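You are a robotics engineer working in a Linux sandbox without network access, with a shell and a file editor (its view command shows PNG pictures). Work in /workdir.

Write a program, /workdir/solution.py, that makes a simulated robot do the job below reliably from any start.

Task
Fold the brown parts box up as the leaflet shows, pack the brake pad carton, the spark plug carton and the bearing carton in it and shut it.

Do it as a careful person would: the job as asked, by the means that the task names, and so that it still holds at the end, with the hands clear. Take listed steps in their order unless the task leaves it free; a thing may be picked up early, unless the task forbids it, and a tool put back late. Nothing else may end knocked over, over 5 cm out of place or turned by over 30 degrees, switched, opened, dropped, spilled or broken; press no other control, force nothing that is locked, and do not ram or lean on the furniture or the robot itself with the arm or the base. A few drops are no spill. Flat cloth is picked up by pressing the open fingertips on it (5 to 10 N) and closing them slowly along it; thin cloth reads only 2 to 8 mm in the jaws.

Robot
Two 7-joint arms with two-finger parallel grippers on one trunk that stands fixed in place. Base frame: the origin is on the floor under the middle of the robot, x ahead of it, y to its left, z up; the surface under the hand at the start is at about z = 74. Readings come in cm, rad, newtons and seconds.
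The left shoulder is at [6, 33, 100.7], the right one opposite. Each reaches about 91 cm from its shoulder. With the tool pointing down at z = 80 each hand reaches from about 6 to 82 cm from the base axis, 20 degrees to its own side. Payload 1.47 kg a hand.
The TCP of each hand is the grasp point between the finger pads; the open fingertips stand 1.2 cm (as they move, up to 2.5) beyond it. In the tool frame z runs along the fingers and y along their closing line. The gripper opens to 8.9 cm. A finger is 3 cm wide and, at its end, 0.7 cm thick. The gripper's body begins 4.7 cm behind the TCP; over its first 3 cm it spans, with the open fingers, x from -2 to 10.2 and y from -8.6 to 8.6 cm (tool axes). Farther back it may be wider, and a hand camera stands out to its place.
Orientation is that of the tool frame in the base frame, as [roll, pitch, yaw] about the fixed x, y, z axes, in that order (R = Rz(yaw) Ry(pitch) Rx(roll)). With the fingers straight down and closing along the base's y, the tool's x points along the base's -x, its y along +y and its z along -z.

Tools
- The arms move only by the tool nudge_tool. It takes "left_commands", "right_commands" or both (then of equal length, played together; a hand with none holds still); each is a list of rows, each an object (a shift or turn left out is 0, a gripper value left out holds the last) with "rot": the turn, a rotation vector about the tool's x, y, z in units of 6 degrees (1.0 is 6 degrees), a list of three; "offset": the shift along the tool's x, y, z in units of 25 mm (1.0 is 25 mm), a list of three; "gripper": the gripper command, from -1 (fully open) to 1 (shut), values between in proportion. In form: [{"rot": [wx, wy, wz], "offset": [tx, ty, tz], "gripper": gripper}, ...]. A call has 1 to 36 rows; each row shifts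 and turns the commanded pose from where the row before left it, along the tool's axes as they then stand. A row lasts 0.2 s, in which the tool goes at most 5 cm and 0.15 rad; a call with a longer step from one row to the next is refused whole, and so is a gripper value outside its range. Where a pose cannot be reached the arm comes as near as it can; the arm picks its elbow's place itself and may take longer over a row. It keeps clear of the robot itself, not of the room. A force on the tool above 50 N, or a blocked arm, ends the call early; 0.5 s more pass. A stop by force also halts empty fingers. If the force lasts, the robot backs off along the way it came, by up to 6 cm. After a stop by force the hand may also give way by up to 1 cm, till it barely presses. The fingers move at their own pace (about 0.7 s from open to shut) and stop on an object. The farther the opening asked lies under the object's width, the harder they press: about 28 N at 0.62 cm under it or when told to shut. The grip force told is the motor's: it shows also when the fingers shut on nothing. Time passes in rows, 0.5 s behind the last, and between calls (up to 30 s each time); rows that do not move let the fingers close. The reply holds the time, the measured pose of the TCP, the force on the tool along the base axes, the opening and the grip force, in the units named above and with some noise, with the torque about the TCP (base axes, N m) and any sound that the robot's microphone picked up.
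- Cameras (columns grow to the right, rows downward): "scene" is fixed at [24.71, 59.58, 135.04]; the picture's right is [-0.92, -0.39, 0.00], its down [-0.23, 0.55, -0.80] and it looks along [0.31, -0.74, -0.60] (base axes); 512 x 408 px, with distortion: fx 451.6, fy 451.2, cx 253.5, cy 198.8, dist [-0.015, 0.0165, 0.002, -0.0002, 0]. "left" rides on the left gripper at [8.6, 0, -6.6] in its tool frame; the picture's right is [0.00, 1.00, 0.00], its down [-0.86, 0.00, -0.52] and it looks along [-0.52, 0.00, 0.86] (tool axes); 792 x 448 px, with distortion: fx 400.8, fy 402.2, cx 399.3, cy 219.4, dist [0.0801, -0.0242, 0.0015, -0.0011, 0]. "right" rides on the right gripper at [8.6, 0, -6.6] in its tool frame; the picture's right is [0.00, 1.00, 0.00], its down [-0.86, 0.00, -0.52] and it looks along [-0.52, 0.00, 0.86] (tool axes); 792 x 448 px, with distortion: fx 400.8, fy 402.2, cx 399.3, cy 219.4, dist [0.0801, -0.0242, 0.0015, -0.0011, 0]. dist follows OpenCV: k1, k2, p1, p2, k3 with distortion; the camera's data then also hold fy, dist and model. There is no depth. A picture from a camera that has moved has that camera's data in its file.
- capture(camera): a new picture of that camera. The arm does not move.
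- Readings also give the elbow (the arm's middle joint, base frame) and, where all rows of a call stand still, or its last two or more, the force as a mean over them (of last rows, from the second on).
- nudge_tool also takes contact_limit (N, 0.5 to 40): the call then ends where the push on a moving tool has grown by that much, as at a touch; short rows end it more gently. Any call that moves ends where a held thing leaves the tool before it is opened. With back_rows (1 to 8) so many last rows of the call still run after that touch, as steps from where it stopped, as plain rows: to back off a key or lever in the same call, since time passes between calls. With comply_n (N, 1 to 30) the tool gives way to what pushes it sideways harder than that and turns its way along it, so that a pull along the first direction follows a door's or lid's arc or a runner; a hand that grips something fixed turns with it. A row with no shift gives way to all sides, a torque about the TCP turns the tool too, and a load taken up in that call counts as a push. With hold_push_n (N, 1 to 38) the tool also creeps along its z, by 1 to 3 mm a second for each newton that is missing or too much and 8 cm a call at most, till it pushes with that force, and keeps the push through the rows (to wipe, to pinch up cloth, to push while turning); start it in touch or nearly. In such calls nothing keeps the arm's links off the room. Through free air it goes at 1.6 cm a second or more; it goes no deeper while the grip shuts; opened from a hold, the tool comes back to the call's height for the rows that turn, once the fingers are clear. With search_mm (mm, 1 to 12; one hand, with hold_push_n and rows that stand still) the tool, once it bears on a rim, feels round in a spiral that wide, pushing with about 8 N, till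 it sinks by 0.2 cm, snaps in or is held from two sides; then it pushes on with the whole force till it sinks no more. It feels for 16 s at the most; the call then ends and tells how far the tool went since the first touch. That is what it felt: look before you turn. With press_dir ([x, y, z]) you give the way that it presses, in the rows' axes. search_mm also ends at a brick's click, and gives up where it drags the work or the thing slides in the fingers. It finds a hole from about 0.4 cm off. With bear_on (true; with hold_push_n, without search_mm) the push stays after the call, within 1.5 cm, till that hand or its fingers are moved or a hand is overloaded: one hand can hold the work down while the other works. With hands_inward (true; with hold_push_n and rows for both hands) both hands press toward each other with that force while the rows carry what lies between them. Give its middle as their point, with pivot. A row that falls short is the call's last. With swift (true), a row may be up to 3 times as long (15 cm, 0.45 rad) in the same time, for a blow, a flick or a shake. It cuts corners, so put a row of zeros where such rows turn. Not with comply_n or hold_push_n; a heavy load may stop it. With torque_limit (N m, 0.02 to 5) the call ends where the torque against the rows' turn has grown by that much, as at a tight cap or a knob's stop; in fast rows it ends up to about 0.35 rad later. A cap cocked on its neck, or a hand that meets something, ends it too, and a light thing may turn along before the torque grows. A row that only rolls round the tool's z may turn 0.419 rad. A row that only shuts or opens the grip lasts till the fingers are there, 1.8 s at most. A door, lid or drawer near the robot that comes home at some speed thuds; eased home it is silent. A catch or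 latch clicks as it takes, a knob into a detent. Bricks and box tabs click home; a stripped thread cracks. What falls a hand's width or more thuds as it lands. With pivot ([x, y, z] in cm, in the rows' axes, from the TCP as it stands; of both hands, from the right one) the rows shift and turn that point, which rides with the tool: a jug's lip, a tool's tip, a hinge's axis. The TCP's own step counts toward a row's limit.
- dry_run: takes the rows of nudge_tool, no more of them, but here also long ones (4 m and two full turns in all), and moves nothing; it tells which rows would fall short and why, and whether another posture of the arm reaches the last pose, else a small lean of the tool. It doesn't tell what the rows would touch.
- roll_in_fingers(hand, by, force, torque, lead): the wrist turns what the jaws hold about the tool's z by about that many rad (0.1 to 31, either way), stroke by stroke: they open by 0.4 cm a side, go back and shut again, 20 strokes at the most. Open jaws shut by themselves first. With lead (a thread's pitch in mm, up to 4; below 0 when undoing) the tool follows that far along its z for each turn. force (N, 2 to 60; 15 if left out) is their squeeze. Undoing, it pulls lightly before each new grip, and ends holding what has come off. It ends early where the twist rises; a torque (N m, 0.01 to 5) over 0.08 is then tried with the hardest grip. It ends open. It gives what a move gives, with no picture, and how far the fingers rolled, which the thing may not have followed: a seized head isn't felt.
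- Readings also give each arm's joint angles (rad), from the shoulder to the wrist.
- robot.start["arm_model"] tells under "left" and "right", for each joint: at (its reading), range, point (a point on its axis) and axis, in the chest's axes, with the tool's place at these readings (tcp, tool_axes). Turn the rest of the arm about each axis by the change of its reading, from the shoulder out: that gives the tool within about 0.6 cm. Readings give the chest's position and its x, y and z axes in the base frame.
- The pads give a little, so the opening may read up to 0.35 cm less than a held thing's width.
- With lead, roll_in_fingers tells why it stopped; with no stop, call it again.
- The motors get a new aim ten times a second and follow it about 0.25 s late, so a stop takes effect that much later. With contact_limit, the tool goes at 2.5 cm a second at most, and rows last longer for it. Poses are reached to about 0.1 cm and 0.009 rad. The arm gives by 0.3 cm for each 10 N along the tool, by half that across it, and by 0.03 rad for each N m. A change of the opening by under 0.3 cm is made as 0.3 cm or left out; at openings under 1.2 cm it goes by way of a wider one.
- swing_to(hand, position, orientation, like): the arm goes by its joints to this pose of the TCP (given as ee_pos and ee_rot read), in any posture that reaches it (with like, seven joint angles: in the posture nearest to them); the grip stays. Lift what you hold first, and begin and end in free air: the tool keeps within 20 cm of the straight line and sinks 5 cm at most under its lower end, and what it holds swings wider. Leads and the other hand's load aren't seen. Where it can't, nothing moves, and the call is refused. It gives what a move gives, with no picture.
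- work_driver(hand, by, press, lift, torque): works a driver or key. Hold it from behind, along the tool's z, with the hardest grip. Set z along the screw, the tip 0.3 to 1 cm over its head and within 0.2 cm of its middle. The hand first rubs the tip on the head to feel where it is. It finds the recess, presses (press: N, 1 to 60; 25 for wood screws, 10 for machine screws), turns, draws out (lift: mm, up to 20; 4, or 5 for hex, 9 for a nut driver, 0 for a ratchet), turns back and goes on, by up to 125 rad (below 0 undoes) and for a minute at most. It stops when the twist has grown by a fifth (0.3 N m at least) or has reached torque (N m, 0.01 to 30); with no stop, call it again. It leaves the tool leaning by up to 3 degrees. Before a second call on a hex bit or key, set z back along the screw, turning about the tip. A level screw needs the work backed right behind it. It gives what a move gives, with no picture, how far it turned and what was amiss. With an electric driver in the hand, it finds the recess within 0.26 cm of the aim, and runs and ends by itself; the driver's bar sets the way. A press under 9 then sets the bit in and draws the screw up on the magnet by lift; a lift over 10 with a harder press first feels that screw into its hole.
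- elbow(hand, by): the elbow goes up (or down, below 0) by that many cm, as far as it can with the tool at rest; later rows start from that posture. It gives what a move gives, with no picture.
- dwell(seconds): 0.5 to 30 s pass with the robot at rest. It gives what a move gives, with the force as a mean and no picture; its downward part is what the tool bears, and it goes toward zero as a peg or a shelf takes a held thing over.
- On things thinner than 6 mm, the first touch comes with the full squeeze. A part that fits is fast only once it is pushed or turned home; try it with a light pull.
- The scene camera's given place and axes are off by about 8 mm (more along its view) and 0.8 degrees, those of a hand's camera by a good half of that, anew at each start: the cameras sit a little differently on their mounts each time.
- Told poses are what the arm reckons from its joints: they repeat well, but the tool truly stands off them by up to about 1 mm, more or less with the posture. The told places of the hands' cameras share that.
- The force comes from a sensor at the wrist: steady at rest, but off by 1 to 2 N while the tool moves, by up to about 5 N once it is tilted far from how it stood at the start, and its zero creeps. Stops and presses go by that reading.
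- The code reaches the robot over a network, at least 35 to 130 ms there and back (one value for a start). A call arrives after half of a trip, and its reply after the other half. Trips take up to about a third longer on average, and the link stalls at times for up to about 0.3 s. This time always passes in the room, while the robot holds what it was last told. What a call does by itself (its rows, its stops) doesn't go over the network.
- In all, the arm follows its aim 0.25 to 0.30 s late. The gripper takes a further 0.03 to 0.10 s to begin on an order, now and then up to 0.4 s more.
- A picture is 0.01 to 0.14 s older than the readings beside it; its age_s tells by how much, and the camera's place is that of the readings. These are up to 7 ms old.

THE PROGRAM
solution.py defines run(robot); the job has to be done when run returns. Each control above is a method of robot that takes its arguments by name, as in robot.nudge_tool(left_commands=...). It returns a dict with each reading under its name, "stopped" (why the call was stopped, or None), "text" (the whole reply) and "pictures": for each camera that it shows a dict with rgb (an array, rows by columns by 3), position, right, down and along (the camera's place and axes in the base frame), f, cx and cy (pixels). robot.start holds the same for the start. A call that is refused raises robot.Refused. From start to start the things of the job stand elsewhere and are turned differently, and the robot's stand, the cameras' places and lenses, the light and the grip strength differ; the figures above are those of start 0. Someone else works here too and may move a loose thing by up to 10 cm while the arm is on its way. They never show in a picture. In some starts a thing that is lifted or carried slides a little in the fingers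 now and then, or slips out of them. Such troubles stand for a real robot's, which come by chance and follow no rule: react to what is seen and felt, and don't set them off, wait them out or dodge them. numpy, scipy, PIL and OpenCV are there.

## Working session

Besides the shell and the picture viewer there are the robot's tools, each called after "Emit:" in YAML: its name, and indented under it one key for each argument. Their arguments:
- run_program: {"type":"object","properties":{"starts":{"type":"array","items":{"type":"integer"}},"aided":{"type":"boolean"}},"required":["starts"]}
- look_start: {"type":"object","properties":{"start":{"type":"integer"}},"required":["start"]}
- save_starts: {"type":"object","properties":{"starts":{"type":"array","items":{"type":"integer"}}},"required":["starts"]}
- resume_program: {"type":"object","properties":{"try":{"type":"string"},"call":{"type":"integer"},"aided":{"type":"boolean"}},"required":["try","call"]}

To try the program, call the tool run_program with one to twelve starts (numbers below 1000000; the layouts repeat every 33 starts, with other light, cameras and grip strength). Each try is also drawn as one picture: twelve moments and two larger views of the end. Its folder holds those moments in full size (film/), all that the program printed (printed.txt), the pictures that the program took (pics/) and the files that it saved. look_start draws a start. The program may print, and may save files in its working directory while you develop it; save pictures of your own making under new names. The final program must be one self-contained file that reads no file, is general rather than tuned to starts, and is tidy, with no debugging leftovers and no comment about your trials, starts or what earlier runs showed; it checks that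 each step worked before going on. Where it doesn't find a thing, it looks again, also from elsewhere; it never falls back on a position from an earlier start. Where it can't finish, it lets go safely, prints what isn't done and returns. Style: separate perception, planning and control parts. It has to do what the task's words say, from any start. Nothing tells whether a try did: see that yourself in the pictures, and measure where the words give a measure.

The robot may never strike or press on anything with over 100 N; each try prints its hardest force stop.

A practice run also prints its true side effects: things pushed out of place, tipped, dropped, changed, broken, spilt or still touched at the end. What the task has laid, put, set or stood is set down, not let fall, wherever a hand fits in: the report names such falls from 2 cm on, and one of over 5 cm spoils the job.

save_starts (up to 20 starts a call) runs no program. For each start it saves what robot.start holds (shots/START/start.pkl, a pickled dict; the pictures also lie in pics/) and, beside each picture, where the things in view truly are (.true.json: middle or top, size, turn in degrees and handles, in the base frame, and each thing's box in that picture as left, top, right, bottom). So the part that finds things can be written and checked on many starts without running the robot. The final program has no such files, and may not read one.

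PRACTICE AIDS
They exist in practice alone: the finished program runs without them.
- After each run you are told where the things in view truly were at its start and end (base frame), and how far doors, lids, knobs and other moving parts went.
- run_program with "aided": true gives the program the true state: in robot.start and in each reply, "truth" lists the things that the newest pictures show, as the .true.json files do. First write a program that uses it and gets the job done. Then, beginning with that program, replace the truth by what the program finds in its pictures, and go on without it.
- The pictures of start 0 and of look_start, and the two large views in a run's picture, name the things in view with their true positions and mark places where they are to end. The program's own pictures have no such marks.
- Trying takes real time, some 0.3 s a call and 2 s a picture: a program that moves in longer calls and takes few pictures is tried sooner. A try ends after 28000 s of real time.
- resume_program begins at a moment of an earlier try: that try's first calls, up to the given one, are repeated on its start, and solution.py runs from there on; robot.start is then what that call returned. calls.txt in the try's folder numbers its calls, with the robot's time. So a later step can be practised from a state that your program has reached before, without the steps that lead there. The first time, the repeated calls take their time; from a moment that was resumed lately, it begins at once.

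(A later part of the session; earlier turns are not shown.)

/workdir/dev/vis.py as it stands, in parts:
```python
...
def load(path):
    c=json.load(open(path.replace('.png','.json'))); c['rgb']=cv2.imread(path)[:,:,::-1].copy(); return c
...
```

Emit:
resume_program:
  try: "020_start12"
  call: 112
  aided: true

```text
start 12: the program ran to its end; ended at 302 s after 52 calls; force stops 0; side effects: kitbox lid is still touched; picture: runs/026_start12/film.png
truly, at the start (base frame, cm): brown parts box middle [48.0, -3.3, 74.1], turned -92.0 degrees; brake pad carton middle [39.2, -27.3, 75.3], turned -164.0 degrees; brown parts box inside top [48.2, -3.3, 74.3], turned -92.0 degrees; spark plug carton middle [40.3, 28.3, 75.2], turned -103.0 degrees; bearing carton middle [48.7, 30.6, 75.0], turned -104.0 degrees; brown parts box right side middle [47.6, -14.6, 74.1], turned to 0.0 degrees (shut 90.0, open 0.0); brown parts box left side middle [48.5, 8.0, 74.1], turned to 0.0 degrees (shut 90.0, open 0.0); brown parts box left front ear middle [39.0, 8.4, 74.1], turned to -0.0 degrees (shut 90.0, open 0.0); brown parts box right front ear middle [38.0, -14.2, 74.1], turned to -0.0 degrees (shut 90.0, open 0.0); brown parts box front wall middle [38.7, -2.9, 74.1], turned to -0.0 degrees (shut 90.0, open 0.0); brown parts box wall top middle [36.2, -2.8, 74.1], turned to -0.0 degrees (shut 90.0, open 0.0); brown parts box right back ear middle [56.8, -15.0, 74.1], turned to 0.0 degrees (shut 90.0, open 0.0); brown parts box left back ear middle [57.8, 7.6, 74.1], turned to 0.0 degrees (shut 90.0, open 0.0); brown parts box inner wall middle [33.8, -2.7, 74.1], turned to 0.0 degrees (shut 90.0, open 0.0); brown parts box back wall middle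 [57.3, -3.7, 74.1], turned to -0.0 degrees (shut 90.0, open 0.0); brown parts box right lid wing middle [66.0, -14.4, 74.1], turned to 0.0 degrees (shut 90.0, open 0.0)
truly, at the end (base frame, cm): brown parts box middle [40.7, -0.3, 78.3], turned -90.0 degrees; brake pad carton middle [39.2, -27.3, 75.3], turned -164.0 degrees; spark plug carton middle [40.3, 28.3, 75.2], turned -103.0 degrees; bearing carton middle [48.7, 30.6, 75.0], turned -104.0 degrees; brown parts box left lid wing middle [57.8, 8.5, 75.8], turned to 88.7 degrees (shut 90.0, open 0.0); brown parts box lid middle [57.5, -0.3, 74.1], turned to 0.2 degrees (shut 90.0, open 0.0); brown parts box right lid wing middle [57.8, -10.6, 74.2], turned to 0.6 degrees (shut 90.0, open 0.0); brown parts box back wall middle [48.7, -0.3, 74.1], turned to 35.4 degrees (shut 90.0, open 0.0); brown parts box lid flap middle [65.9, -0.3, 74.1], turned to 0.2 degrees (shut 90.0, open 0.0); brown parts box right back ear middle [47.4, -7.0, 76.2], turned to 92.9 degrees (shut 90.0, open 0.0); brown parts box left back ear middle [47.4, 6.5, 76.2], turned to 93.3 degrees (shut 90.0, open 0.0); brown parts box right side middle [42.0, -9.4, 80.1], turned to 90.0 degrees (shut 90.0, open 0.0); brown parts box left side middle [42.0, 8.9, 80.1], turned to 90.1 degrees (shut 90.0, open 0.0); brown parts box wall top middle [37.7, -0.2, 85.8], turned to 81.5 degrees (shut 90.0, open 0.0); brown parts box front wall middle [36.1, -0.2, 84.3], turned to 89.4 degrees (shut 90.0, open 0.0); box leaflet middle [88.6, 11.3, 87.3], turned -78.0 degrees
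truly, parts that move: brown parts box right side turns from 90 (shut) to 0 (open) degrees: 0 at the start, 0 to 90.3 on the way, 90 at the end; brown parts box left side turns from 90 (shut) to 0 (open) degrees: 0 at the start, 0 to 90.5 on the way, 90.1 at the end; brown parts box left front ear turns from 90 (shut) to 0 (open) degrees: -0 at the start, -0 to 90.8 on the way, 89.5 at the end; brown parts box right front ear turns from 90 (shut) to 0 (open) degrees: -0 at the start, -0 to 90.8 on the way, 89.5 at the end; brown parts box front wall turns from 90 (shut) to 0 (open) degrees: -0 at the start, -0 to 90.5 on the way, 89.4 at the end; brown parts box wall top turns from 90 (shut) to 0 (open) degrees: -0 at the start, -0 to 81.5 on the way, 81.5 at the end; brown parts box right back ear turns from 90 (shut) to 0 (open) degrees: 0 at the start, 0 to 172.1 on the way, 92.9 at the end; brown parts box left back ear turns from 90 (shut) to 0 (open) degrees: 0 at the start, 0 to 172.1 on the way, 93.3 at the end
   >> 214.2 ['heard: click, click']
T left t 214.2 at [-6.55  2.94  4.66] aim [-6.65  3.    4.2 ] F [-1.8  4.2 10.9] op 0.0 22.1
   look {wall top: 81.2, inner wall: 97.8, front wall: 90.5, Lfront ear: 90.8, Lside: 88.7, Rfront ear: 90.8, Rside: 88.7}
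pinch left t 220.2 at [-2.05  9.14  1.64] aim [-2.    9.15  1.6 ] F [0.1 0.  0.3] op 0.28 24.7
   look {Rback ear: 134.4, Lside: 89.7, Rside: 88.7, Lfront ear: 89.5, Lback ear: 75.0}
clamp right t 229.7 at [ 2.58 -8.82  2.24] aim [ 2.6  -8.85  2.2 ] F [1.3 0.4 0.2] op 1.0 27.2
   look {Lside: 90.2, Rback ear: 172.1, Rside: 90.3, Lfront ear: 89.6, Lback ear: 75.0, Rfront ear: 89.6}
   look {Lside: 90.2, Lfront ear: 89.6, Rside: 90.3, Rback ear: 94.1, Lback ear: 75.0, Rfront ear: 89.6}
pinch right t 236.0 at [-2.05 -9.13  1.61] aim [-2.   -9.15  1.6 ] F [-0.3  0.   0.2] op 0.28 25.5
   look {Lback ear: 134.8, Rside: 90.1, Lside: 90.1, Rfront ear: 89.6, Rback ear: 94.0}
clamp left t 247.3 at [2.64 8.81 2.26] aim [2.6  8.85 2.2 ] F [1.3 0.6 0.3] op 1.0 28.0
   look {Rside: 90.1, Lback ear: 172.1, Lside: 90.2, Rfront ear: 89.6, Rback ear: 94.0, Lfront ear: 89.6}
   look {Rside: 90.1, Rfront ear: 89.6, Lside: 90.2, Lback ear: 94.5, Rback ear: 94.0, Lfront ear: 89.6}
bear right t 259.4 at [17.71 -3.08  0.29] aim [17.71 -3.08  0.29] F [ 0.   2.5 40.7] op 0.0 22.0
tray left t 263.5 at [-1.42  9.12  1.99] aim [-1.48  9.07  2.09] F [ 2.   2.1 -0.3] op 0.32 25.1
rolled left t 268.2 at [8.67 9.1  8.9 ] aim [9.01 9.15 8.79] F [-5.4  2.5  2.5] op 0.28 24.9
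   look {lid: 1.2, Rback ear: 92.9, back wall: 86.9, Lback ear: 93.4}
   look {back wall: 35.4, Rback ear: 92.9, Lback ear: 93.3}
edge left t 284.2 at [19.38 12.08  0.02] aim [19.3  10.71 -0.1 ] F [-5.3 17.3  6.9] op 8.92 1.5
top left t 287.5 at [19.4  10.65  2.8 ] aim [19.3   9.45  2.65] F [-5.5 16.   7.3] op 8.92 0.9
   look {Llid wing: 53.0, Lside: 90.1}
   look {Llid wing: 18.2, Lside: 90.1}
up left t 294.7 at [19.61 10.12  2.29] aim [19.3   8.7   2.74] F [-0.6 17.9 -2. ] op 8.76 0.0
   look {Llid wing: 66.4}
flat left t 298.5 at [19.85  6.54  0.83] aim [19.3   6.11 -0.09] F [-3.3 11.1 14.2] op 5.12 1.9
   look {Llid wing: 163.5}
   look {Llid wing: 88.7}
   look {BOX: ([40.7, -0.3, 78.3], -90.0, 36), Llid wing: 88.7, back wall: 35.4, Rback ear: 92.9, Lback ear: 93.3, Lside: 90.1, Rside: 90.0, wall top: 81.5, front wall: 89.4}
```

```bash
cd /workdir; ls; ls runs | tail -5; cat dev/lib1.py
```

```text
dev
pics
runs
shots
solution.py
start0
022_start12
023_start12
024_start12
025_start12
026_start12
import numpy as np, cv2, json
from scipy.spatial.transform import Rotation as Rot
np.set_printoptions(precision=2,suppress=True,linewidth=200)
HANDS=('left','right'); HAND={1:'left',-1:'right'}; SIGN={'left':1,'right':-1}
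EX,EY,EZ=np.eye(3)
OPEN=8.89
def vec(*a): return np.array(a,float)
def unit(v): return np.asarray(v,float)/np.linalg.norm(v)
def turn(axis,deg): return Rot.from_rotvec(unit(axis)*np.radians(deg)).as_matrix()
def cosd(a): return np.cos(np.radians(a))
def sind(a): return np.sin(np.radians(a))
def tip_length(op): return np.sqrt(5.5**2-(op/2-0.9)**2)-3.004
def upright(az): return turn(EZ,az)@np.diag([1.,-1,-1])
def attitude(az,toward=None,lean=0):
    R=upright(az)
    return turn(np.cross(EZ,toward),lean)@R if lean else R
def split(h,R):
    up=-R[:,2]; ax=np.cross(EZ,up); n=np.linalg.norm(ax)
    tilt=ax/n*np.arctan2(n,up[2]) if n>1e-9 else np.zeros(3)
    x=Rot.from_rotvec(-tilt).apply(R[:,0]); mid=-35*SIGN[h]
    return (np.degrees(np.arctan2(x[1],x[0]))-mid+180)%360-180+mid,tilt
def pad(R,outward,op=OPEN): return vec(0,np.sign(R[:,1]@outward)*op/2,tip_length(op))
TIP=vec(0,0,2.42)
class Frame:
    def __init__(s,o,yaw): s.o=np.array(o,float); s.yaw=yaw; s.R=turn(EZ,yaw)
    def world(s,p): return s.o+np.asarray(p,float)@s.R.T
    def local(s,p): return (np.asarray(p,float)-s.o)@s.R
    def pose(s,p,R,pt=TIP,op=None):
        Rw=s.R@R; return s.world(p)-Rw@pt,Rw,op
class Arms:
    def __init__(s,robot):
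        s.r=robot; s.last=robot.start; s.aim={h:s.pose(h) for h in HANDS}; s.truth={}; s.note(robot.start)
    def note(s,r):
        for t in r.get('truth') or []: s.truth[t['name'].replace('brown parts box','').strip()]=t
    def pose(s,h): return np.array(s.last[h+'_ee_pos']),Rot.from_euler('xyz',s.last[h+'_ee_rot']).as_matrix()
    def point(s,h,pt=TIP):
        p,R=s.pose(h); return p+R@pt
    def force(s,h): return np.array(s.last[h+'_ft_force'])
    def sync(s,h): s.aim[h]=s.pose(h)
    def rows(s,h,poses,step,rstep):
        out=[]; p0,R0=s.aim[h]
        for p,R,op in poses:
            rv=Rot.from_matrix(R0.T@R).as_rotvec()
            n=max(1,int(np.ceil(max(np.linalg.norm(p-p0)/step,np.linalg.norm(rv)/rstep)-1e-6)))
            for k in range(n):
                Rk=R0@Rot.from_rotvec(rv*k/n).as_matrix()
                row={'offset':list(Rk.T@(p-p0)/n/2.5),'rot':list(np.degrees(rv)/n/6)}
                if op is not None: row['gripper']=float(np.clip(1-2*op/OPEN,-1,1))
                out.append(row)
            p0,R0=p,R
        s.aim[h]=(p0,R0); return out
    def move(s,paths,step=4.0,rstep=0.14,rest=0,**kw):
        rows={h:s.rows(h,v if isinstance(v,list) else [v],step,rstep) for h,v in paths.items()}
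        N=max(map(len,rows.values()))+rest
        for h in rows: rows[h]+=[{'offset':[0,0,0]}]*(N-len(rows[h]))
        for i in range(0,N,36):
            s.last=s.r.nudge_tool(**{h+'_commands':rows[h][i:i+36] for h in rows},**kw)
            extra=[l for l in s.last['text'].split('\n') if not l.startswith(('t:','left_','right_','chest','left joints','right joints','stops so far'))]
            if extra or s.last['stopped']: print('   >>',s.last['t'],extra or s.last['stopped'])
            if s.last['stopped']: break
        for h in rows:
            if s.last['stopped'] or 'hold_push_n' in kw: s.sync(h)
        return s.last
    def route(s,h,goal,height):
        p0,R0=s.aim[h]; p1,R1,op=goal
        a0,t0=split(h,R0); a1,t1=split(h,R1)
        q0=vec(p0[0],p0[1],max(p0[2],height)); q1=vec(p1[0],p1[1],max(p1[2],height))
        n=int(max(np.linalg.norm(q1-q0)/4.0,(np.radians(abs(a1-a0))+np.linalg.norm(t1-t0))/0.135))+1
        way=[(q0+(q1-q0)*f,Rot.from_rotvec(t0+(t1-t0)*f).as_matrix()@upright(a0+(a1-a0)*f),op) for f in np.arange(1,n+1)/n]
        return ([(q0,R0,None)] if q0[2]>p0[2] else [])+way+([goal] if q1[2]>p1[2] else [])
    def travel(s,goals,height=84,rest=2):
        s.move({h:s.route(h,g,height) for h,g in goals.items()},rest=rest)
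        for h in goals:
            e=np.linalg.norm(s.pose(h)[0]-s.aim[h][0]); er=np.degrees(Rot.from_matrix(s.pose(h)[1].T@s.aim[h][1]).magnitude())
            if e>0.4 or er>2: print('   !! travel error',h,round(e,2),round(er,1),s.last[h+'_joint angles'])
            s.sync(h)
    def grip(s,h,op,rest=0): return s.move({h:(*s.aim[h],op)},rest=rest)
    def press(s,h,F):
        d=s.press_dir(h)
        s.move({h:(*s.aim[h],None)},rest=10,hold_push_n=F,bear_on=True,press_dir=list(s.aim[h][1].T@d))
    def press_dir(s,h):
        v=vec(6,33*SIGN[h],0)-s.aim[h][0]; v[2]=0; return unit(0.45*unit(v)-EZ)
    def unpress(s,h):
        s.sync(h); p,R=s.aim[h]; q=p-2.0*s.press_dir(h); s.move({h:[(q,R,None),(q+1.8*EZ,R,None)]},step=0.7,rest=2); s.sync(h)
    def show(s,tag,h,box,pt=TIP):
        p,R=s.aim[h]
        print(tag,h,'t',s.last['t'],'at',box.local(s.point(h,pt)),'aim',box.local(p+R@pt),'F',s.force(h)@box.R,'op',s.last[h+'_opening'],s.last[h+'_grasp_force'])
    def look(s,*cams,only=None):
        ang={}
        for c in cams:
            r=s.r.capture(camera=c); s.note(r)
            for t in r.get('truth') or []:
                n=t['name'].replace('brown parts box','').strip()
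                if 'now' in t and abs(t['now'])>0.6 and (only is None or any(k in n for k in only)): ang[n.replace('right ','R').replace('left ','L')]=t['now']
                if n=='' and only is None: ang['BOX']=(t['centre'],t['yaw'],t['tilt'])
        print('   look',str(ang).replace("'",''))
    def true_box(s):
        l=np.array(s.truth['left side']['pivot']); r=np.array(s.truth['right side']['pivot']); v=l-r
        o=(l+r)/2; o[2]=74; yaw=np.degrees(np.arctan2(v[1],v[0]))-90; print('box',o,round(yaw,1))
        return Frame(o,yaw)
WORLD=Frame((0,0,0),0)
def home(h): return WORLD.pose((42,24*SIGN[h],90),upright(0))
def hold_floor(A,box,h,xy,az=0,toward=None,lean=22,F=38):
    R=attitude(az,SIGN[h]*EY if toward is None else toward,lean)
    A.travel({h:box.pose((*xy,0.9),R,op=0)},height=84)
    A.press(h,F); A.show('bear',h,box)
def lift_edge(A,box,h,hinge,u,L,az,push=15,top=48):
    R=attitude(az,u,3); P=pad(R,u)
    at=lambda r,z: box.pose(hinge+u*r+EZ*z,R,P,OPEN)
    out=box.R@u
    A.travel({h:at(L+0.7,0.6)}); f0=A.force(h)
    z=0.05
    for k in range(8):
        A.move({h:at(L+0.7,z)},step=0.12,rest=2)
        f=(A.force(h)-f0)[2]
        if f>1.0: break
        z-=0.12
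    z+=f/28-0.08
    r=L-0.8
    for k in range(4):
        A.move({h:at(r,z)},step=0.25,rest=2)
        f=(A.force(h)-f0)@out
        if f>push-1.2: break
        r-=(push-f)/14
    A.show('edge',h,box,P)
    re=(box.local(A.point(h,P))-hinge)@u; over=re-r
    A.move({h:[at(r*cosd(a),z+(re-0.5*over)*sind(a)) for a in np.linspace(0,top,int(np.radians(top)*L/0.3)+1)[1:]]},rest=2)
    A.show('top',h,box,P)
    A.move({h:[at(re*cosd(a)+0.3,z+re*sind(a)-0.2) for a in np.linspace(top-8,12,3)]+[at(L+1.0,1.2)]},step=1)
def fold_over(A,box,h,hinge,u,L,az,angle):
    def at(r,z,l,w=OPEN):
        R=attitude(az,u,l); return box.pose(hinge+u*r+EZ*z,R,pad(R,u,w),w)
    arc=lambda a: at(3.2*cosd(a),0.14+3.2*sind(a),np.interp(a,[90,150],[35,10]),np.interp(a,[60,110],[OPEN,4]))
    A.move({h:[at(L+0.9,0.4,25),at(L-0.8,0.45,25),at(L-1.4,1.0,35)]+[arc(a) for a in np.arange(40,angle,10)]+[arc(angle)]},step=0.6,rest=5)
    A.show('over',h,box,pad(upright(az),u,4)); A.look(h,only=['side','ear'])
    A.move({h:[arc(a) for a in np.linspace(angle,70,7)]},step=1)
def fold_side(A,box,s):
    h=HAND[s]; o=HAND[-s]
    hold_floor(A,box,o,(0,-3.3*s),lean=20)
    lift_edge(A,box,h,vec(0,9.15*s,0),s*EY,4.35,0); A.look(h,only=['side'])
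    fold_over(A,box,h,vec(0,9.15*s,0),s*EY,4.35,0,170); A.look(h)
def drag(A,box,s,goal):
    h=HAND[s]
    A.travel({h:box.pose((0,9.15*s,1.6),upright(0),op=5)})
    A.grip(h,0,rest=1); A.show('pinch',h,box)
    n=int(max(np.linalg.norm(goal.o-box.o)/1.5,abs(goal.yaw-box.yaw)/3))+1
    A.move({h:[Frame(box.o+(goal.o-box.o)*f,box.yaw+(goal.yaw-box.yaw)*f).pose((0,9.15*s,1.6),upright(0)) for f in np.arange(1,n+1)/n]},rest=2)
    A.grip(h,5)
def fold_ear(A,box,s,e,angle=150):
    h=HAND[s]; hinge=vec(6.83*e,9.3*s,2.3); R=upright(0)
    def at(a):
        d=vec(e*cosd(a),-s*sind(a),0); n=vec(-e*sind(a),-s*cosd(a),0)
        return box.pose(hinge+3.8*d-n*(0.14+1.45*abs(n[0])+1.3*abs(n[1])),R,op=0)
    A.travel({h:box.pose((e*10.2,s*14,2.3),R,op=0)},height=83.5)
    A.move({h:[at(a) for a in np.arange(-30,angle+1,15)]},step=1.2,rest=2); A.look(h,only=['ear','side'])
    A.move({h:[at(a) for a in np.linspace(angle,62,6)]},step=1.5); A.look(h,only=['ear','side'])
FR=['wall','front ear','side']
def front_up(A,box,h,Y):
    az=90*SIGN[h]
    def at(x,z,l=35,w=4.6):
        R=attitude(az,-EX,l); return box.pose((x,Y,z),R,pad(R,-EX,w),w)
    arc=lambda a,r=7.6: at(-7.15-r*cosd(a),0.14+r*sind(a))
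    A.travel({h:at(-18,1.5)}); A.move({h:[at(-17.6,-1.6),at(-15.2,-1.6)]+[arc(a) for a in np.arange(0,91,10)]},step=1,rest=2); A.look(h,only=FR)
    A.move({h:[arc(a) for a in (70,55,40)]+[at(-16.5,8)]},step=1.5); A.look(h,only=FR)
def pinch_side(A,box,s,X=1.5):
    h=HAND[s]
    A.travel({h:box.pose((X,9.5*s,1.6),upright(0),op=5)})
    A.move({h:box.pose((X,9.15*s,1.6),upright(0),op=0)},rest=4); A.show('pinch',h,box)
def roll_top(A,box,s,w=6.0):
    h=HAND[s]; P=vec(1.43,s*w/2,tip_length(w))
    def at(x,z,yb,pitch,lean=28):
        R=turn(EY,-pitch)@turn(EZ,-10*s)@attitude(0,s*EY,lean)
        dy=(R@vec(0,-s*w,0))[1]
        return box.pose((x,s*yb-dy,z),R,P,w)
    def top(th,yb,r=2.6): return at(-7.1+r*sind(th)-0.14*cosd(th),4.44+r*cosd(th)+0.14*sind(th),yb,np.interp(th,[0,90],[18,0]))
    def down(th,yb,r=2.2): return at(-6.43+r*cosd(th)+0.14*sind(th),4.44-r*sind(th)+0.14*cosd(th),yb,-0.5*th)
    A.travel({h:at(-17,2.8,11,0,5)},height=85)
    A.move({h:[at(-15.8,3.2,11,0,5),at(-13.5,5,11,3,12),at(-10.3,6.6,11,10,22),top(0,11),top(20,11)]},step=0.8,rest=2); A.show('up',h,box,P); A.look(h,only=FR)
    A.move({h:[top(25,9.3)]},step=0.5,rest=2); A.show('side in',h,box,P); A.look(h,only=FR)
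    A.move({h:[top(a,9.3) for a in range(35,91,11)]},step=0.5,rest=2); A.show('flat',h,box,P); A.look(h,only=FR)
    A.move({h:[down(a,9.35) for a in (10,20,30)]},step=0.5,rest=2); A.show('down',h,box,P); A.look(h,only=FR)
def prise(A,box,h,hinge,u,L,az,push=15,top=55):
    R=attitude(az,u,3); P=pad(R,u)
    at=lambda r,z: box.pose(hinge+u*r+EZ*z,R,P,OPEN)
    out=box.R@u
    A.travel({h:at(L+0.7,0.6)}); f0=A.force(h)
    z=0.05
    for k in range(8):
        A.move({h:at(L+0.7,z)},step=0.12,rest=2)
        f=(A.force(h)-f0)[2]
        if f>1.0: break
        z-=0.12
    z+=f/28-0.08
    r=L-0.8*push/14
    for k in range(4):
        A.move({h:at(r,z)},step=0.25,rest=2)
        f=(A.force(h)-f0)@out
        if f>push-1.2: break
        r-=(push-f)/14
    A.show('edge',h,box,P)
    re=(box.local(A.point(h,P))-hinge)@u; over=re-r
    A.move({h:[at(re-L+L*cosd(a)-over*np.interp(a,[30,60],[1,0.8]),z+0.96*L*sind(a)) for a in np.linspace(0,top,int(np.radians(top)*L/0.3)+1)[1:]]},rest=2)
    A.show('top',h,box,P); A.look(h,only=['wing','flap','side'])
    A.move({h:[at(re*cosd(a)+0.3,z+re*sind(a)-0.2) for a in np.linspace(top-8,20,3)]+[at(L+1.2,1.5)]},step=1); A.look(h,only=['wing','flap','side'])
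def curl(A,box,h,hinge,u,L,az,a0,end=185,pre=0.55,only=['wing','flap']):
    def at(r,z,l=3,w=OPEN):
        R=attitude(az,u,l); return box.pose(hinge+u*r+EZ*z,R,pad(R,u,w),w)
    drop=0.9
    edge=lambda a,pre: at(L*cosd(a)+0.14*sind(a)-pre,0.14+L*sind(a)-drop)
    arc=lambda a: at((L-drop)*cosd(a),0.14+(L-drop)*sind(a),np.interp(a,[90,150],[3,8]),np.interp(a,[90,130],[OPEN,5]))
    A.move({h:[edge(a0,-1.2)]+[edge(a,pre) for a in np.arange(a0,85,6)]+[arc(90)]},step=0.4,rest=2); A.show('up',h,box,pad(upright(az),u)); A.look(h,only=only)
    A.move({h:[arc(a) for a in np.linspace(100,end,int((end-100)/10)+2)]},step=0.6,rest=5); A.show('flat',h,box,pad(upright(az),u,5)); A.look(h,only=only)
    A.move({h:[arc(a) for a in np.linspace(end-10,45,7)]+[at(L+0.5,L+1)]},step=1); A.look(h,only=only)
def tray_pose(box,s,a,op=None,lean=40):
    H=vec(7.15,0,0.14); Q=turn(EY,a)
    return box.pose(H+Q@(vec(-1.5,9.15*s,2.0)-H),Q@turn(EY,-lean)@upright(0),op=op)
def roll_tray(A,box,s):
    h=HAND[s]
    A.travel({h:tray_pose(box,s,0,3.5)},height=85); A.grip(h,0,rest=1); A.show('tray',h,box)
    A.move({h:[tray_pose(box,s,a) for a in np.arange(6,91,6)]},rest=5); A.show('rolled',h,box); A.look(h,HAND[-s],only=LD)
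    A.move({h:[tray_pose(box,s,a) for a in np.arange(84,47,-6)]},rest=2); A.grip(h,3.5)
    p,R=A.aim[h]; A.move({h:(p+box.R@turn(EY,48)@vec(0,0,4.5),R,None)},step=1.5); A.look(h,only=LD)
LD=['lid','back wall','back ear']
def hold_front(A,box,s):
    h=HAND[s]; R=attitude(-90*s,s*EY,45)
    A.travel({h:box.pose((-6.82,4*s,2.9),R,op=4)},height=85); A.grip(h,0,rest=1); A.show('front',h,box)
def lid_at(box,s,x,z,w=OPEN,Y=3):
    R=attitude(90*s,EX,0); return box.pose((x,Y*s,z),R,pad(R,EX,w),w)
def clamp_ear(A,box,s,e,a0=-30,shut=0,w=5.0):
    h=HAND[s]; hinge=vec(6.83*e,9.2*s,2.2); R=upright(0); P=pad(R,-s*EY,w)
    def at(a):
        d=vec(e*cosd(a),-s*sind(a),0); n=vec(-e*sind(a),-s*cosd(a),0)
        return box.pose(hinge+3.6*d-n*(0.14+1.45*abs(n[0])+1.3*max(0,-s*n[1])),R,P,w)
    A.travel({h:at(a0)},height=83.5)
    A.move({h:[at(a) for a in np.arange(a0+15,136,15)]},step=1.2,rest=2); A.look(h,only=['ear','side'])
    A.move({h:[box.pose((2.6*e,(9.3-x/2)*s,2.2),R,vec(0,0,tip_length(x)),x) for x in (3.2,2.4,1.6)]+[box.pose((2.6*e,8.85*s,2.2),R,op=shut)]},step=0.4,rest=5); A.show('clamp',h,box); A.look(h,only=['ear','side'])
    A.move({h:[box.pose((2.6*e,8.5*s,2.2),R,op=2.5),box.pose((2.6*e,8.5*s,6),R)]},step=0.8,rest=2); A.look(h,only=['ear','side'])
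def lid_up(A,box,s,L0=0):
    h=HAND[s]; at=lambda x,z,w=OPEN: lid_at(box,s,x,z,w)
    def flap(B,a,w=None,lag=0):
        R=turn(EY,-a+lag); return box.pose(vec(7.15,3*s,0.14)+turn(EY,-B)@vec(4.35,0,0)+turn(EY,-a)@vec(13.25,0,0)+R@vec(0,0,1.2),R@upright(90*s),op=w)
    A.travel({h:flap(0,L0,4)},height=86); A.grip(h,0,rest=1); A.show('flap',h,box)
    A.move({h:[flap(45*f,L0+(45-L0)*f) for f in np.linspace(0,1,12)[1:]]},rest=2); A.show('flap',h,box); A.look(h,only=LD)
    A.move({h:[flap(45+45*f,45+40*f,lag=15*f) for f in np.linspace(0,1,12)[1:]]},rest=5); A.show('flap',h,box); A.look(h,only=LD)
    A.move({h:[flap(90-40*f,85-35*f,lag=15-15*f) for f in np.linspace(0,1,8)[1:]]},rest=2); A.grip(h,4); 
    p,R=A.aim[h]; A.move({h:(p-4*R[:,2],R,None)},step=1.5); A.look(h,only=LD)
def lid_catch(A,box,s):
    h=HAND[s]; at=lambda x,z,w=OPEN: lid_at(box,s,x,z,w)
    def E(a,pre=0):
        r=17.5-pre; return at(7.15+r*cosd(a),0.14+r*sind(a)-2.5)
    A.travel({h:E(42,-1.5)},height=96)
    for a0,a1 in ((42,70),(70,95)):
        A.move({h:[E(a,0.3) for a in np.arange(a0,a1,2.5)+2.5]},step=1,rest=2); A.show('lid',h,box,pad(upright(90*s),EX)); A.look(h,only=LD)
def lid_down(A,box,s,a0,a1,r=10.8):
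    h=HAND[s]
    A.move({h:[lid_at(box,s,7.15-r*cosd(a)+0.14*sind(a),4.49+r*sind(a)+0.14*cosd(a),6) for a in np.linspace(a0,a1,int(abs(a0-a1)/4)+2)]},step=1,rest=2,contact_limit=15)
    A.show('down',h,box,pad(upright(90*s),EX,6)); A.look(h,only=LD)
```

```bash
cd /workdir; cat dev/e.py; tail -20 runs/026_start12/calls.txt; cat dev/mont.py; cat dev/vis.py
```

```text
def run(robot):
    A=Arms(robot); box=Frame((39.4,-0.2,74),0)
    A.travel({'left':box.pose((-6.65,3,5.2),upright(90),op=0)}); A.move({'left':box.pose((-6.65,3,4.2),upright(90))},step=0.25,rest=3); A.show('T','left',box); A.look('left',only=FR)
    pinch_side(A,box,1,X=-2)
    clamp_ear(A,box,-1,1,a0=45)
    pinch_side(A,box,-1,X=-2); A.grip('left',5)
    clamp_ear(A,box,1,1,a0=45)
    A.travel({'left':home('left')}); A.grip('right',5)
    hold_floor(A,box,'right',(18,-3.0),lean=20)
    roll_tray(A,box,1)
    prise(A,box,'left',vec(19.3,8.7,0),EY,3.5,0,push=17); curl(A,box,'left',vec(19.3,8.7,0),EY,3.5,0,24,pre=0.9)
    A.look('left','scene')
145 273.0 s nudge_tool
146 274.2 s nudge_tool
147 274.4 s capture
148 276.7 s nudge_tool
149 278.8 s nudge_tool
150 280.0 s nudge_tool
151 282.5 s nudge_tool
152 284.2 s nudge_tool
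153 287.5 s nudge_tool
154 287.6 s capture
155 289.5 s nudge_tool
156 289.6 s capture
157 294.7 s nudge_tool
158 294.8 s capture
159 298.5 s nudge_tool
160 298.6 s capture
161 301.5 s nudge_tool
162 301.7 s capture
163 301.8 s capture
164 301.9 s capture
import sys,glob
from PIL import Image, ImageDraw
# usage: mont.py run cols idx...  (idx into sorted pic list without 000; or 'all')
run=sorted(glob.glob('/workdir/runs/%s*'%sys.argv[1]))[-1] if sys.argv[1]!='last' else sorted(glob.glob('/workdir/runs/*'))[-1]
fs=[f for f in sorted(glob.glob(run+'/pics/*.png'),key=lambda f:int(f.split('/')[-1].split('_')[0])) if '/000_' not in f]
cols=int(sys.argv[2])
if len(sys.argv)>3:
    sel=[]
    for a in sys.argv[3:]:
        if ':' in a: sel+=fs[slice(*[int(x) if x else None for x in a.split(':')])]
        else: sel.append(fs[int(a)])
    fs=sel
rows=(len(fs)+cols-1)//cols
sc=min(1,1800/(792*cols)) if cols>1 else 1.6
w,h=int(792*sc),int(448*sc)
W=Image.new('RGB',(w*cols,h*rows))
for i,f in enumerate(fs):
    m=Image.open(f)
    m=m.rotate(180).resize((w,h),Image.LANCZOS) if 'scene' not in f else m.resize((int(h*512/408),h),Image.LANCZOS)
    ImageDraw.Draw(m).text((2,2),f.split('/')[-1],fill=(255,255,0))
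    W.paste(m,(w*(i%cols),h*(i//cols)))
W.save('/tmp/m.png'); print(run,len(fs))
import numpy as np, cv2, json
def load(path):
    c=json.load(open(path.replace('.png','.json'))); c['rgb']=cv2.imread(path)[:,:,::-1].copy(); return c
def project(c,P):
    P=np.asarray(P,float)-np.array(c['position'])
    z=P@np.array(c['along']); x=P@np.array(c['right'])/z; y=P@np.array(c['down'])/z
    k1,k2,p1,p2,k3=c['dist']; r2=x*x+y*y; k=1+k1*r2+k2*r2*r2+k3*r2**3
    u=x*k+2*p1*x*y+p2*(r2+2*x*x); v=y*k+p1*(r2+2*y*y)+2*p2*x*y
    bad=(z<=0)|(r2>2.0)
    return np.stack([np.where(bad,-1e4,c['f']*u+c['cx']),np.where(bad,-1e4,c['fy']*v+c['cy'])],-1)
def rect(c,o,yaw,xr,yr,z,s=40):
    X,Y=np.meshgrid(np.arange(xr[1],xr[0],-1/s),np.arange(yr[1],yr[0],-1/s),indexing='ij')
    a=np.radians(yaw)
    P=np.stack([o[0]+X*np.cos(a)-Y*np.sin(a),o[1]+X*np.sin(a)+Y*np.cos(a),np.full_like(X,z)],-1)
    uv=project(c,P).astype(np.float32)
    return cv2.remap(c['rgb'],uv[...,0],uv[...,1],cv2.INTER_CUBIC)
def grid(im,xr,yr,s):
    im=im.copy()
    for x in range(int(np.ceil(xr[0])),int(xr[1])+1):
        r=int(round((xr[1]-x)*s)); 
        for y in range(int(np.ceil(yr[0])),int(yr[1])+1):
            cc=int(round((yr[1]-y)*s)); cv2.circle(im,(cc,r),1,(0,0,255),-1)
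        cv2.putText(im,str(x),(0,r+4),0,0.4,(255,255,255),1)
    for y in range(int(np.ceil(yr[0])),int(yr[1])+1):
        cv2.putText(im,str(y),(int((yr[1]-y)*s)-5,12),0,0.4,(255,255,255),1)
    return im
```

```bash
cd /workdir; python3 dev/mont.py last 2 -4:; tail -30 runs/026_start12/printed.txt; ls start0/pics
```

```text
/workdir/runs/026_start12 4
   >> 214.2 ['heard: click, click']
T left t 214.2 at [-6.55  2.94  4.66] aim [-6.65  3.    4.2 ] F [-1.8  4.2 10.9] op 0.0 22.1
   look {wall top: 81.2, inner wall: 97.8, front wall: 90.5, Lfront ear: 90.8, Lside: 88.7, Rfront ear: 90.8, Rside: 88.7}
pinch left t 220.2 at [-2.05  9.14  1.64] aim [-2.    9.15  1.6 ] F [0.1 0.  0.3] op 0.28 24.7
   look {Rback ear: 134.4, Lside: 89.7, Rside: 88.7, Lfront ear: 89.5, Lback ear: 75.0}
clamp right t 229.7 at [ 2.58 -8.82  2.24] aim [ 2.6  -8.85  2.2 ] F [1.3 0.4 0.2] op 1.0 27.2
   look {Lside: 90.2, Rback ear: 172.1, Rside: 90.3, Lfront ear: 89.6, Lback ear: 75.0, Rfront ear: 89.6}
   look {Lside: 90.2, Lfront ear: 89.6, Rside: 90.3, Rback ear: 94.1, Lback ear: 75.0, Rfront ear: 89.6}
pinch right t 236.0 at [-2.05 -9.13  1.61] aim [-2.   -9.15  1.6 ] F [-0.3  0.   0.2] op 0.28 25.5
   look {Lback ear: 134.8, Rside: 90.1, Lside: 90.1, Rfront ear: 89.6, Rback ear: 94.0}
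clamp left t 247.3 at [2.64 8.81 2.26] aim [2.6  8.85 2.2 ] F [1.3 0.6 0.3] op 1.0 28.0
   look {Rside: 90.1, Lback ear: 172.1, Lside: 90.2, Rfront ear: 89.6, Rback ear: 94.0, Lfront ear: 89.6}
   look {Rside: 90.1, Rfront ear: 89.6, Lside: 90.2, Lback ear: 94.5, Rback ear: 94.0, Lfront ear: 89.6}
bear right t 259.4 at [17.71 -3.08  0.29] aim [17.71 -3.08  0.29] F [ 0.   2.5 40.7] op 0.0 22.0
tray left t 263.5 at [-1.42  9.12  1.99] aim [-1.48  9.07  2.09] F [ 2.   2.1 -0.3] op 0.32 25.1
rolled left t 268.2 at [8.67 9.1  8.9 ] aim [9.01 9.15 8.79] F [-5.4  2.5  2.5] op 0.28 24.9
   look {lid: 1.2, Rback ear: 92.9, back wall: 86.9, Lback ear: 93.4}
   look {back wall: 35.4, Rback ear: 92.9, Lback ear: 93.3}
edge left t 284.2 at [19.38 12.08  0.02] aim [19.3  10.71 -0.1 ] F [-5.3 17.3  6.9] op 8.92 1.5
top left t 287.5 at [19.4  10.65  2.8 ] aim [19.3   9.45  2.65] F [-5.5 16.   7.3] op 8.92 0.9
   look {Llid wing: 53.0, Lside: 90.1}
   look {Llid wing: 18.2, Lside: 90.1}
up left t 294.7 at [19.61 10.12  2.29] aim [19.3   8.7   2.74] F [-0.6 17.9 -2. ] op 8.76 0.0
   look {Llid wing: 66.4}
flat left t 298.5 at [19.85  6.54  0.83] aim [19.3   6.11 -0.09] F [-3.3 11.1 14.2] op 5.12 1.9
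   look {Llid wing: 163.5}
   look {Llid wing: 88.7}
   look {BOX: ([40.7, -0.3, 78.3], -90.0, 36), Llid wing: 88.7, back wall: 35.4, Rback ear: 92.9, Lback ear: 93.3, Lside: 90.1, Rside: 90.0, wall top: 81.5, front wall: 89.4}
000_left.json
000_left.png
000_right.json
000_right.png
000_scene.json
000_scene.png
```

View /tmp/m.png

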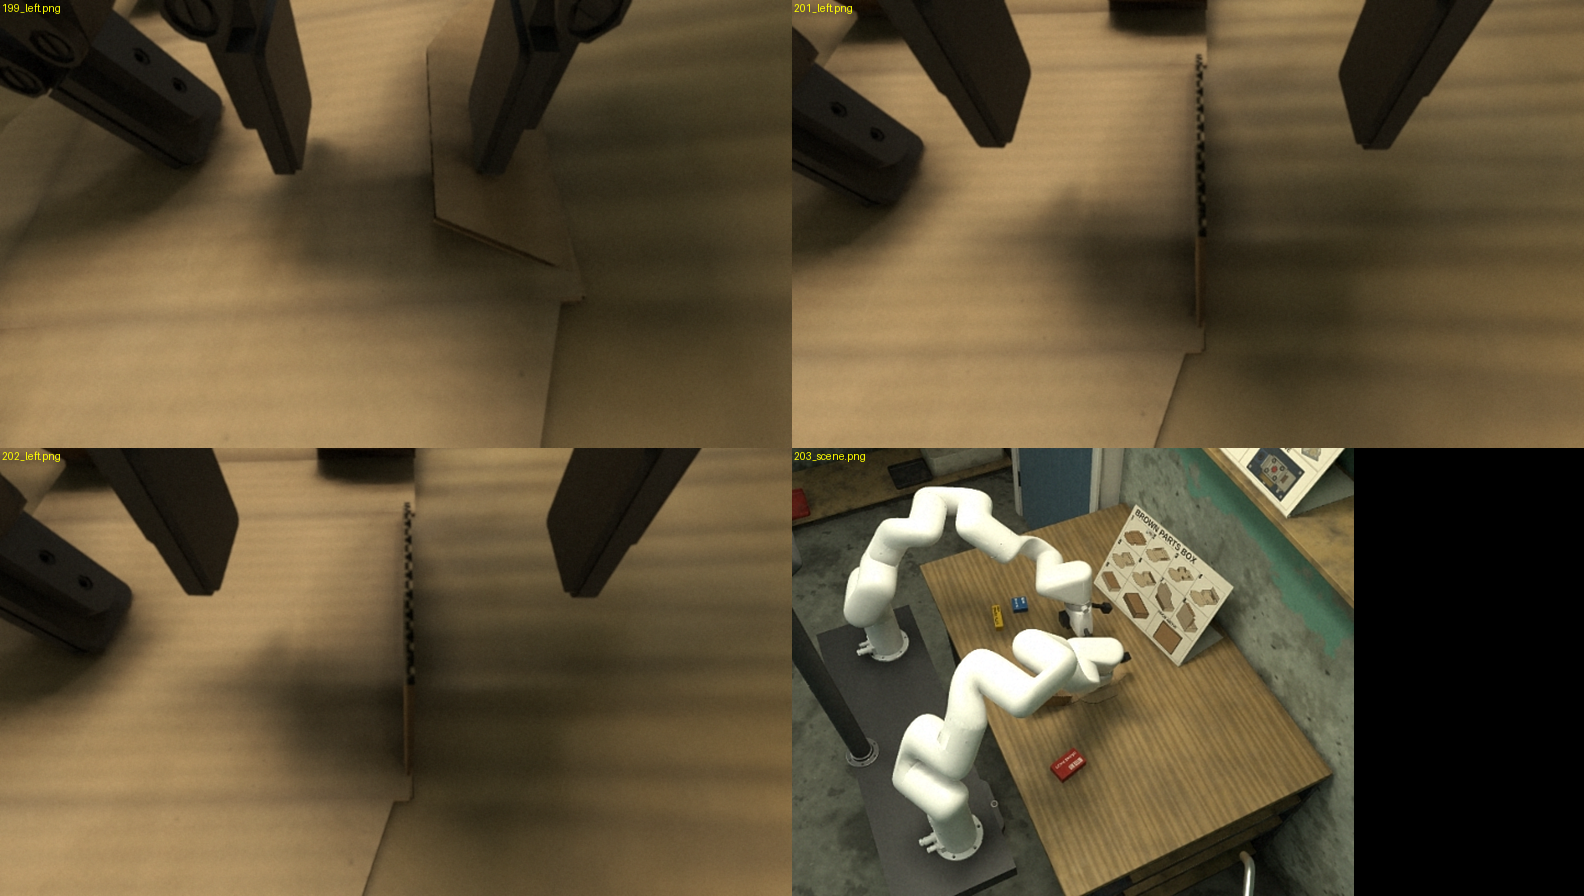

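```bash
cd /workdir; python3 - <<'E'
import json,glob
for f in sorted(glob.glob('shots/12/pics/*.true.json'))[:3]:
    d=json.load(open(f)); 
    print(f)
    for t in (d if isinstance(d,list) else d.get('things',d)):
        if 'carton' in t['name'] or t['name'] in('brown parts box','box leaflet'): print(t)
E
ls pics | head; ls /tmp/*.png | head -30
```

```text
shots/12/pics/000_left.true.json
{'name': 'brown parts box', 'centre': [48.0, -3.3, 74.1], 'size': [18.3, 14.3, 0.3], 'yaw': -92.0, 'tilt': 0, 'foot_top_z': [74.0, 74.3], 'box': [-22, 46, 196, 234]}
{'name': 'brake pad carton', 'centre': [39.2, -27.3, 75.3], 'size': [8.5, 5.2, 2.6], 'yaw': -164.0, 'tilt': 0, 'foot_top_z': [74.0, 76.6]}
{'name': 'spark plug carton', 'centre': [40.3, 28.3, 75.2], 'size': [8.8, 2.4, 2.4], 'yaw': -103.0, 'tilt': 0, 'foot_top_z': [74.0, 76.4], 'box': [404, 12, 545, 90]}
{'name': 'bearing carton', 'centre': [48.7, 30.6, 75.0], 'size': [4.8, 4.8, 2.0], 'yaw': -104.0, 'tilt': 0, 'foot_top_z': [74.0, 76.0], 'box': [449, 127, 533, 205]}
shots/12/pics/000_right.true.json
{'name': 'brown parts box', 'centre': [48.0, -3.3, 74.1], 'size': [18.3, 14.3, 0.3], 'yaw': -92.0, 'tilt': 0, 'foot_top_z': [74.0, 74.3], 'box': [379, 27, 623, 203]}
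{'name': 'brake pad carton', 'centre': [39.2, -27.3, 75.3], 'size': [8.5, 5.2, 2.6], 'yaw': -164.0, 'tilt': 0, 'foot_top_z': [74.0, 76.6], 'box': [106, -16, 239, 84]}
{'name': 'spark plug carton', 'centre': [40.3, 28.3, 75.2], 'size': [8.8, 2.4, 2.4], 'yaw': -103.0, 'tilt': 0, 'foot_top_z': [74.0, 76.4]}
{'name': 'bearing carton', 'centre': [48.7, 30.6, 75.0], 'size': [4.8, 4.8, 2.0], 'yaw': -104.0, 'tilt': 0, 'foot_top_z': [74.0, 76.0]}
shots/12/pics/000_scene.true.json
{'name': 'brown parts box', 'centre': [48.0, -3.3, 74.1], 'size': [18.3, 14.3, 0.3], 'yaw': -92.0, 'tilt': 0, 'foot_top_z': [74.0, 74.3], 'box': [215, 191, 277, 248]}
{'name': 'brake pad carton', 'centre': [39.2, -27.3, 75.3], 'size': [8.5, 5.2, 2.6], 'yaw': -164.0, 'tilt': 0, 'foot_top_z': [74.0, 76.6], 'box': [235, 273, 268, 305]}
{'name': 'spark plug carton', 'centre': [40.3, 28.3, 75.2], 'size': [8.8, 2.4, 2.4], 'yaw': -103.0, 'tilt': 0, 'foot_top_z': [74.0, 76.4], 'box': [182, 143, 192, 158]}
{'name': 'bearing carton', 'centre': [48.7, 30.6, 75.0], 'size': [4.8, 4.8, 2.0], 'yaw': -104.0, 'tilt': 0, 'foot_top_z': [74.0, 76.0], 'box': [200, 136, 206, 151]}
/tmp/a.png
/tmp/b.png
/tmp/c.png
/tmp/m.png
/tmp/s0.png
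```

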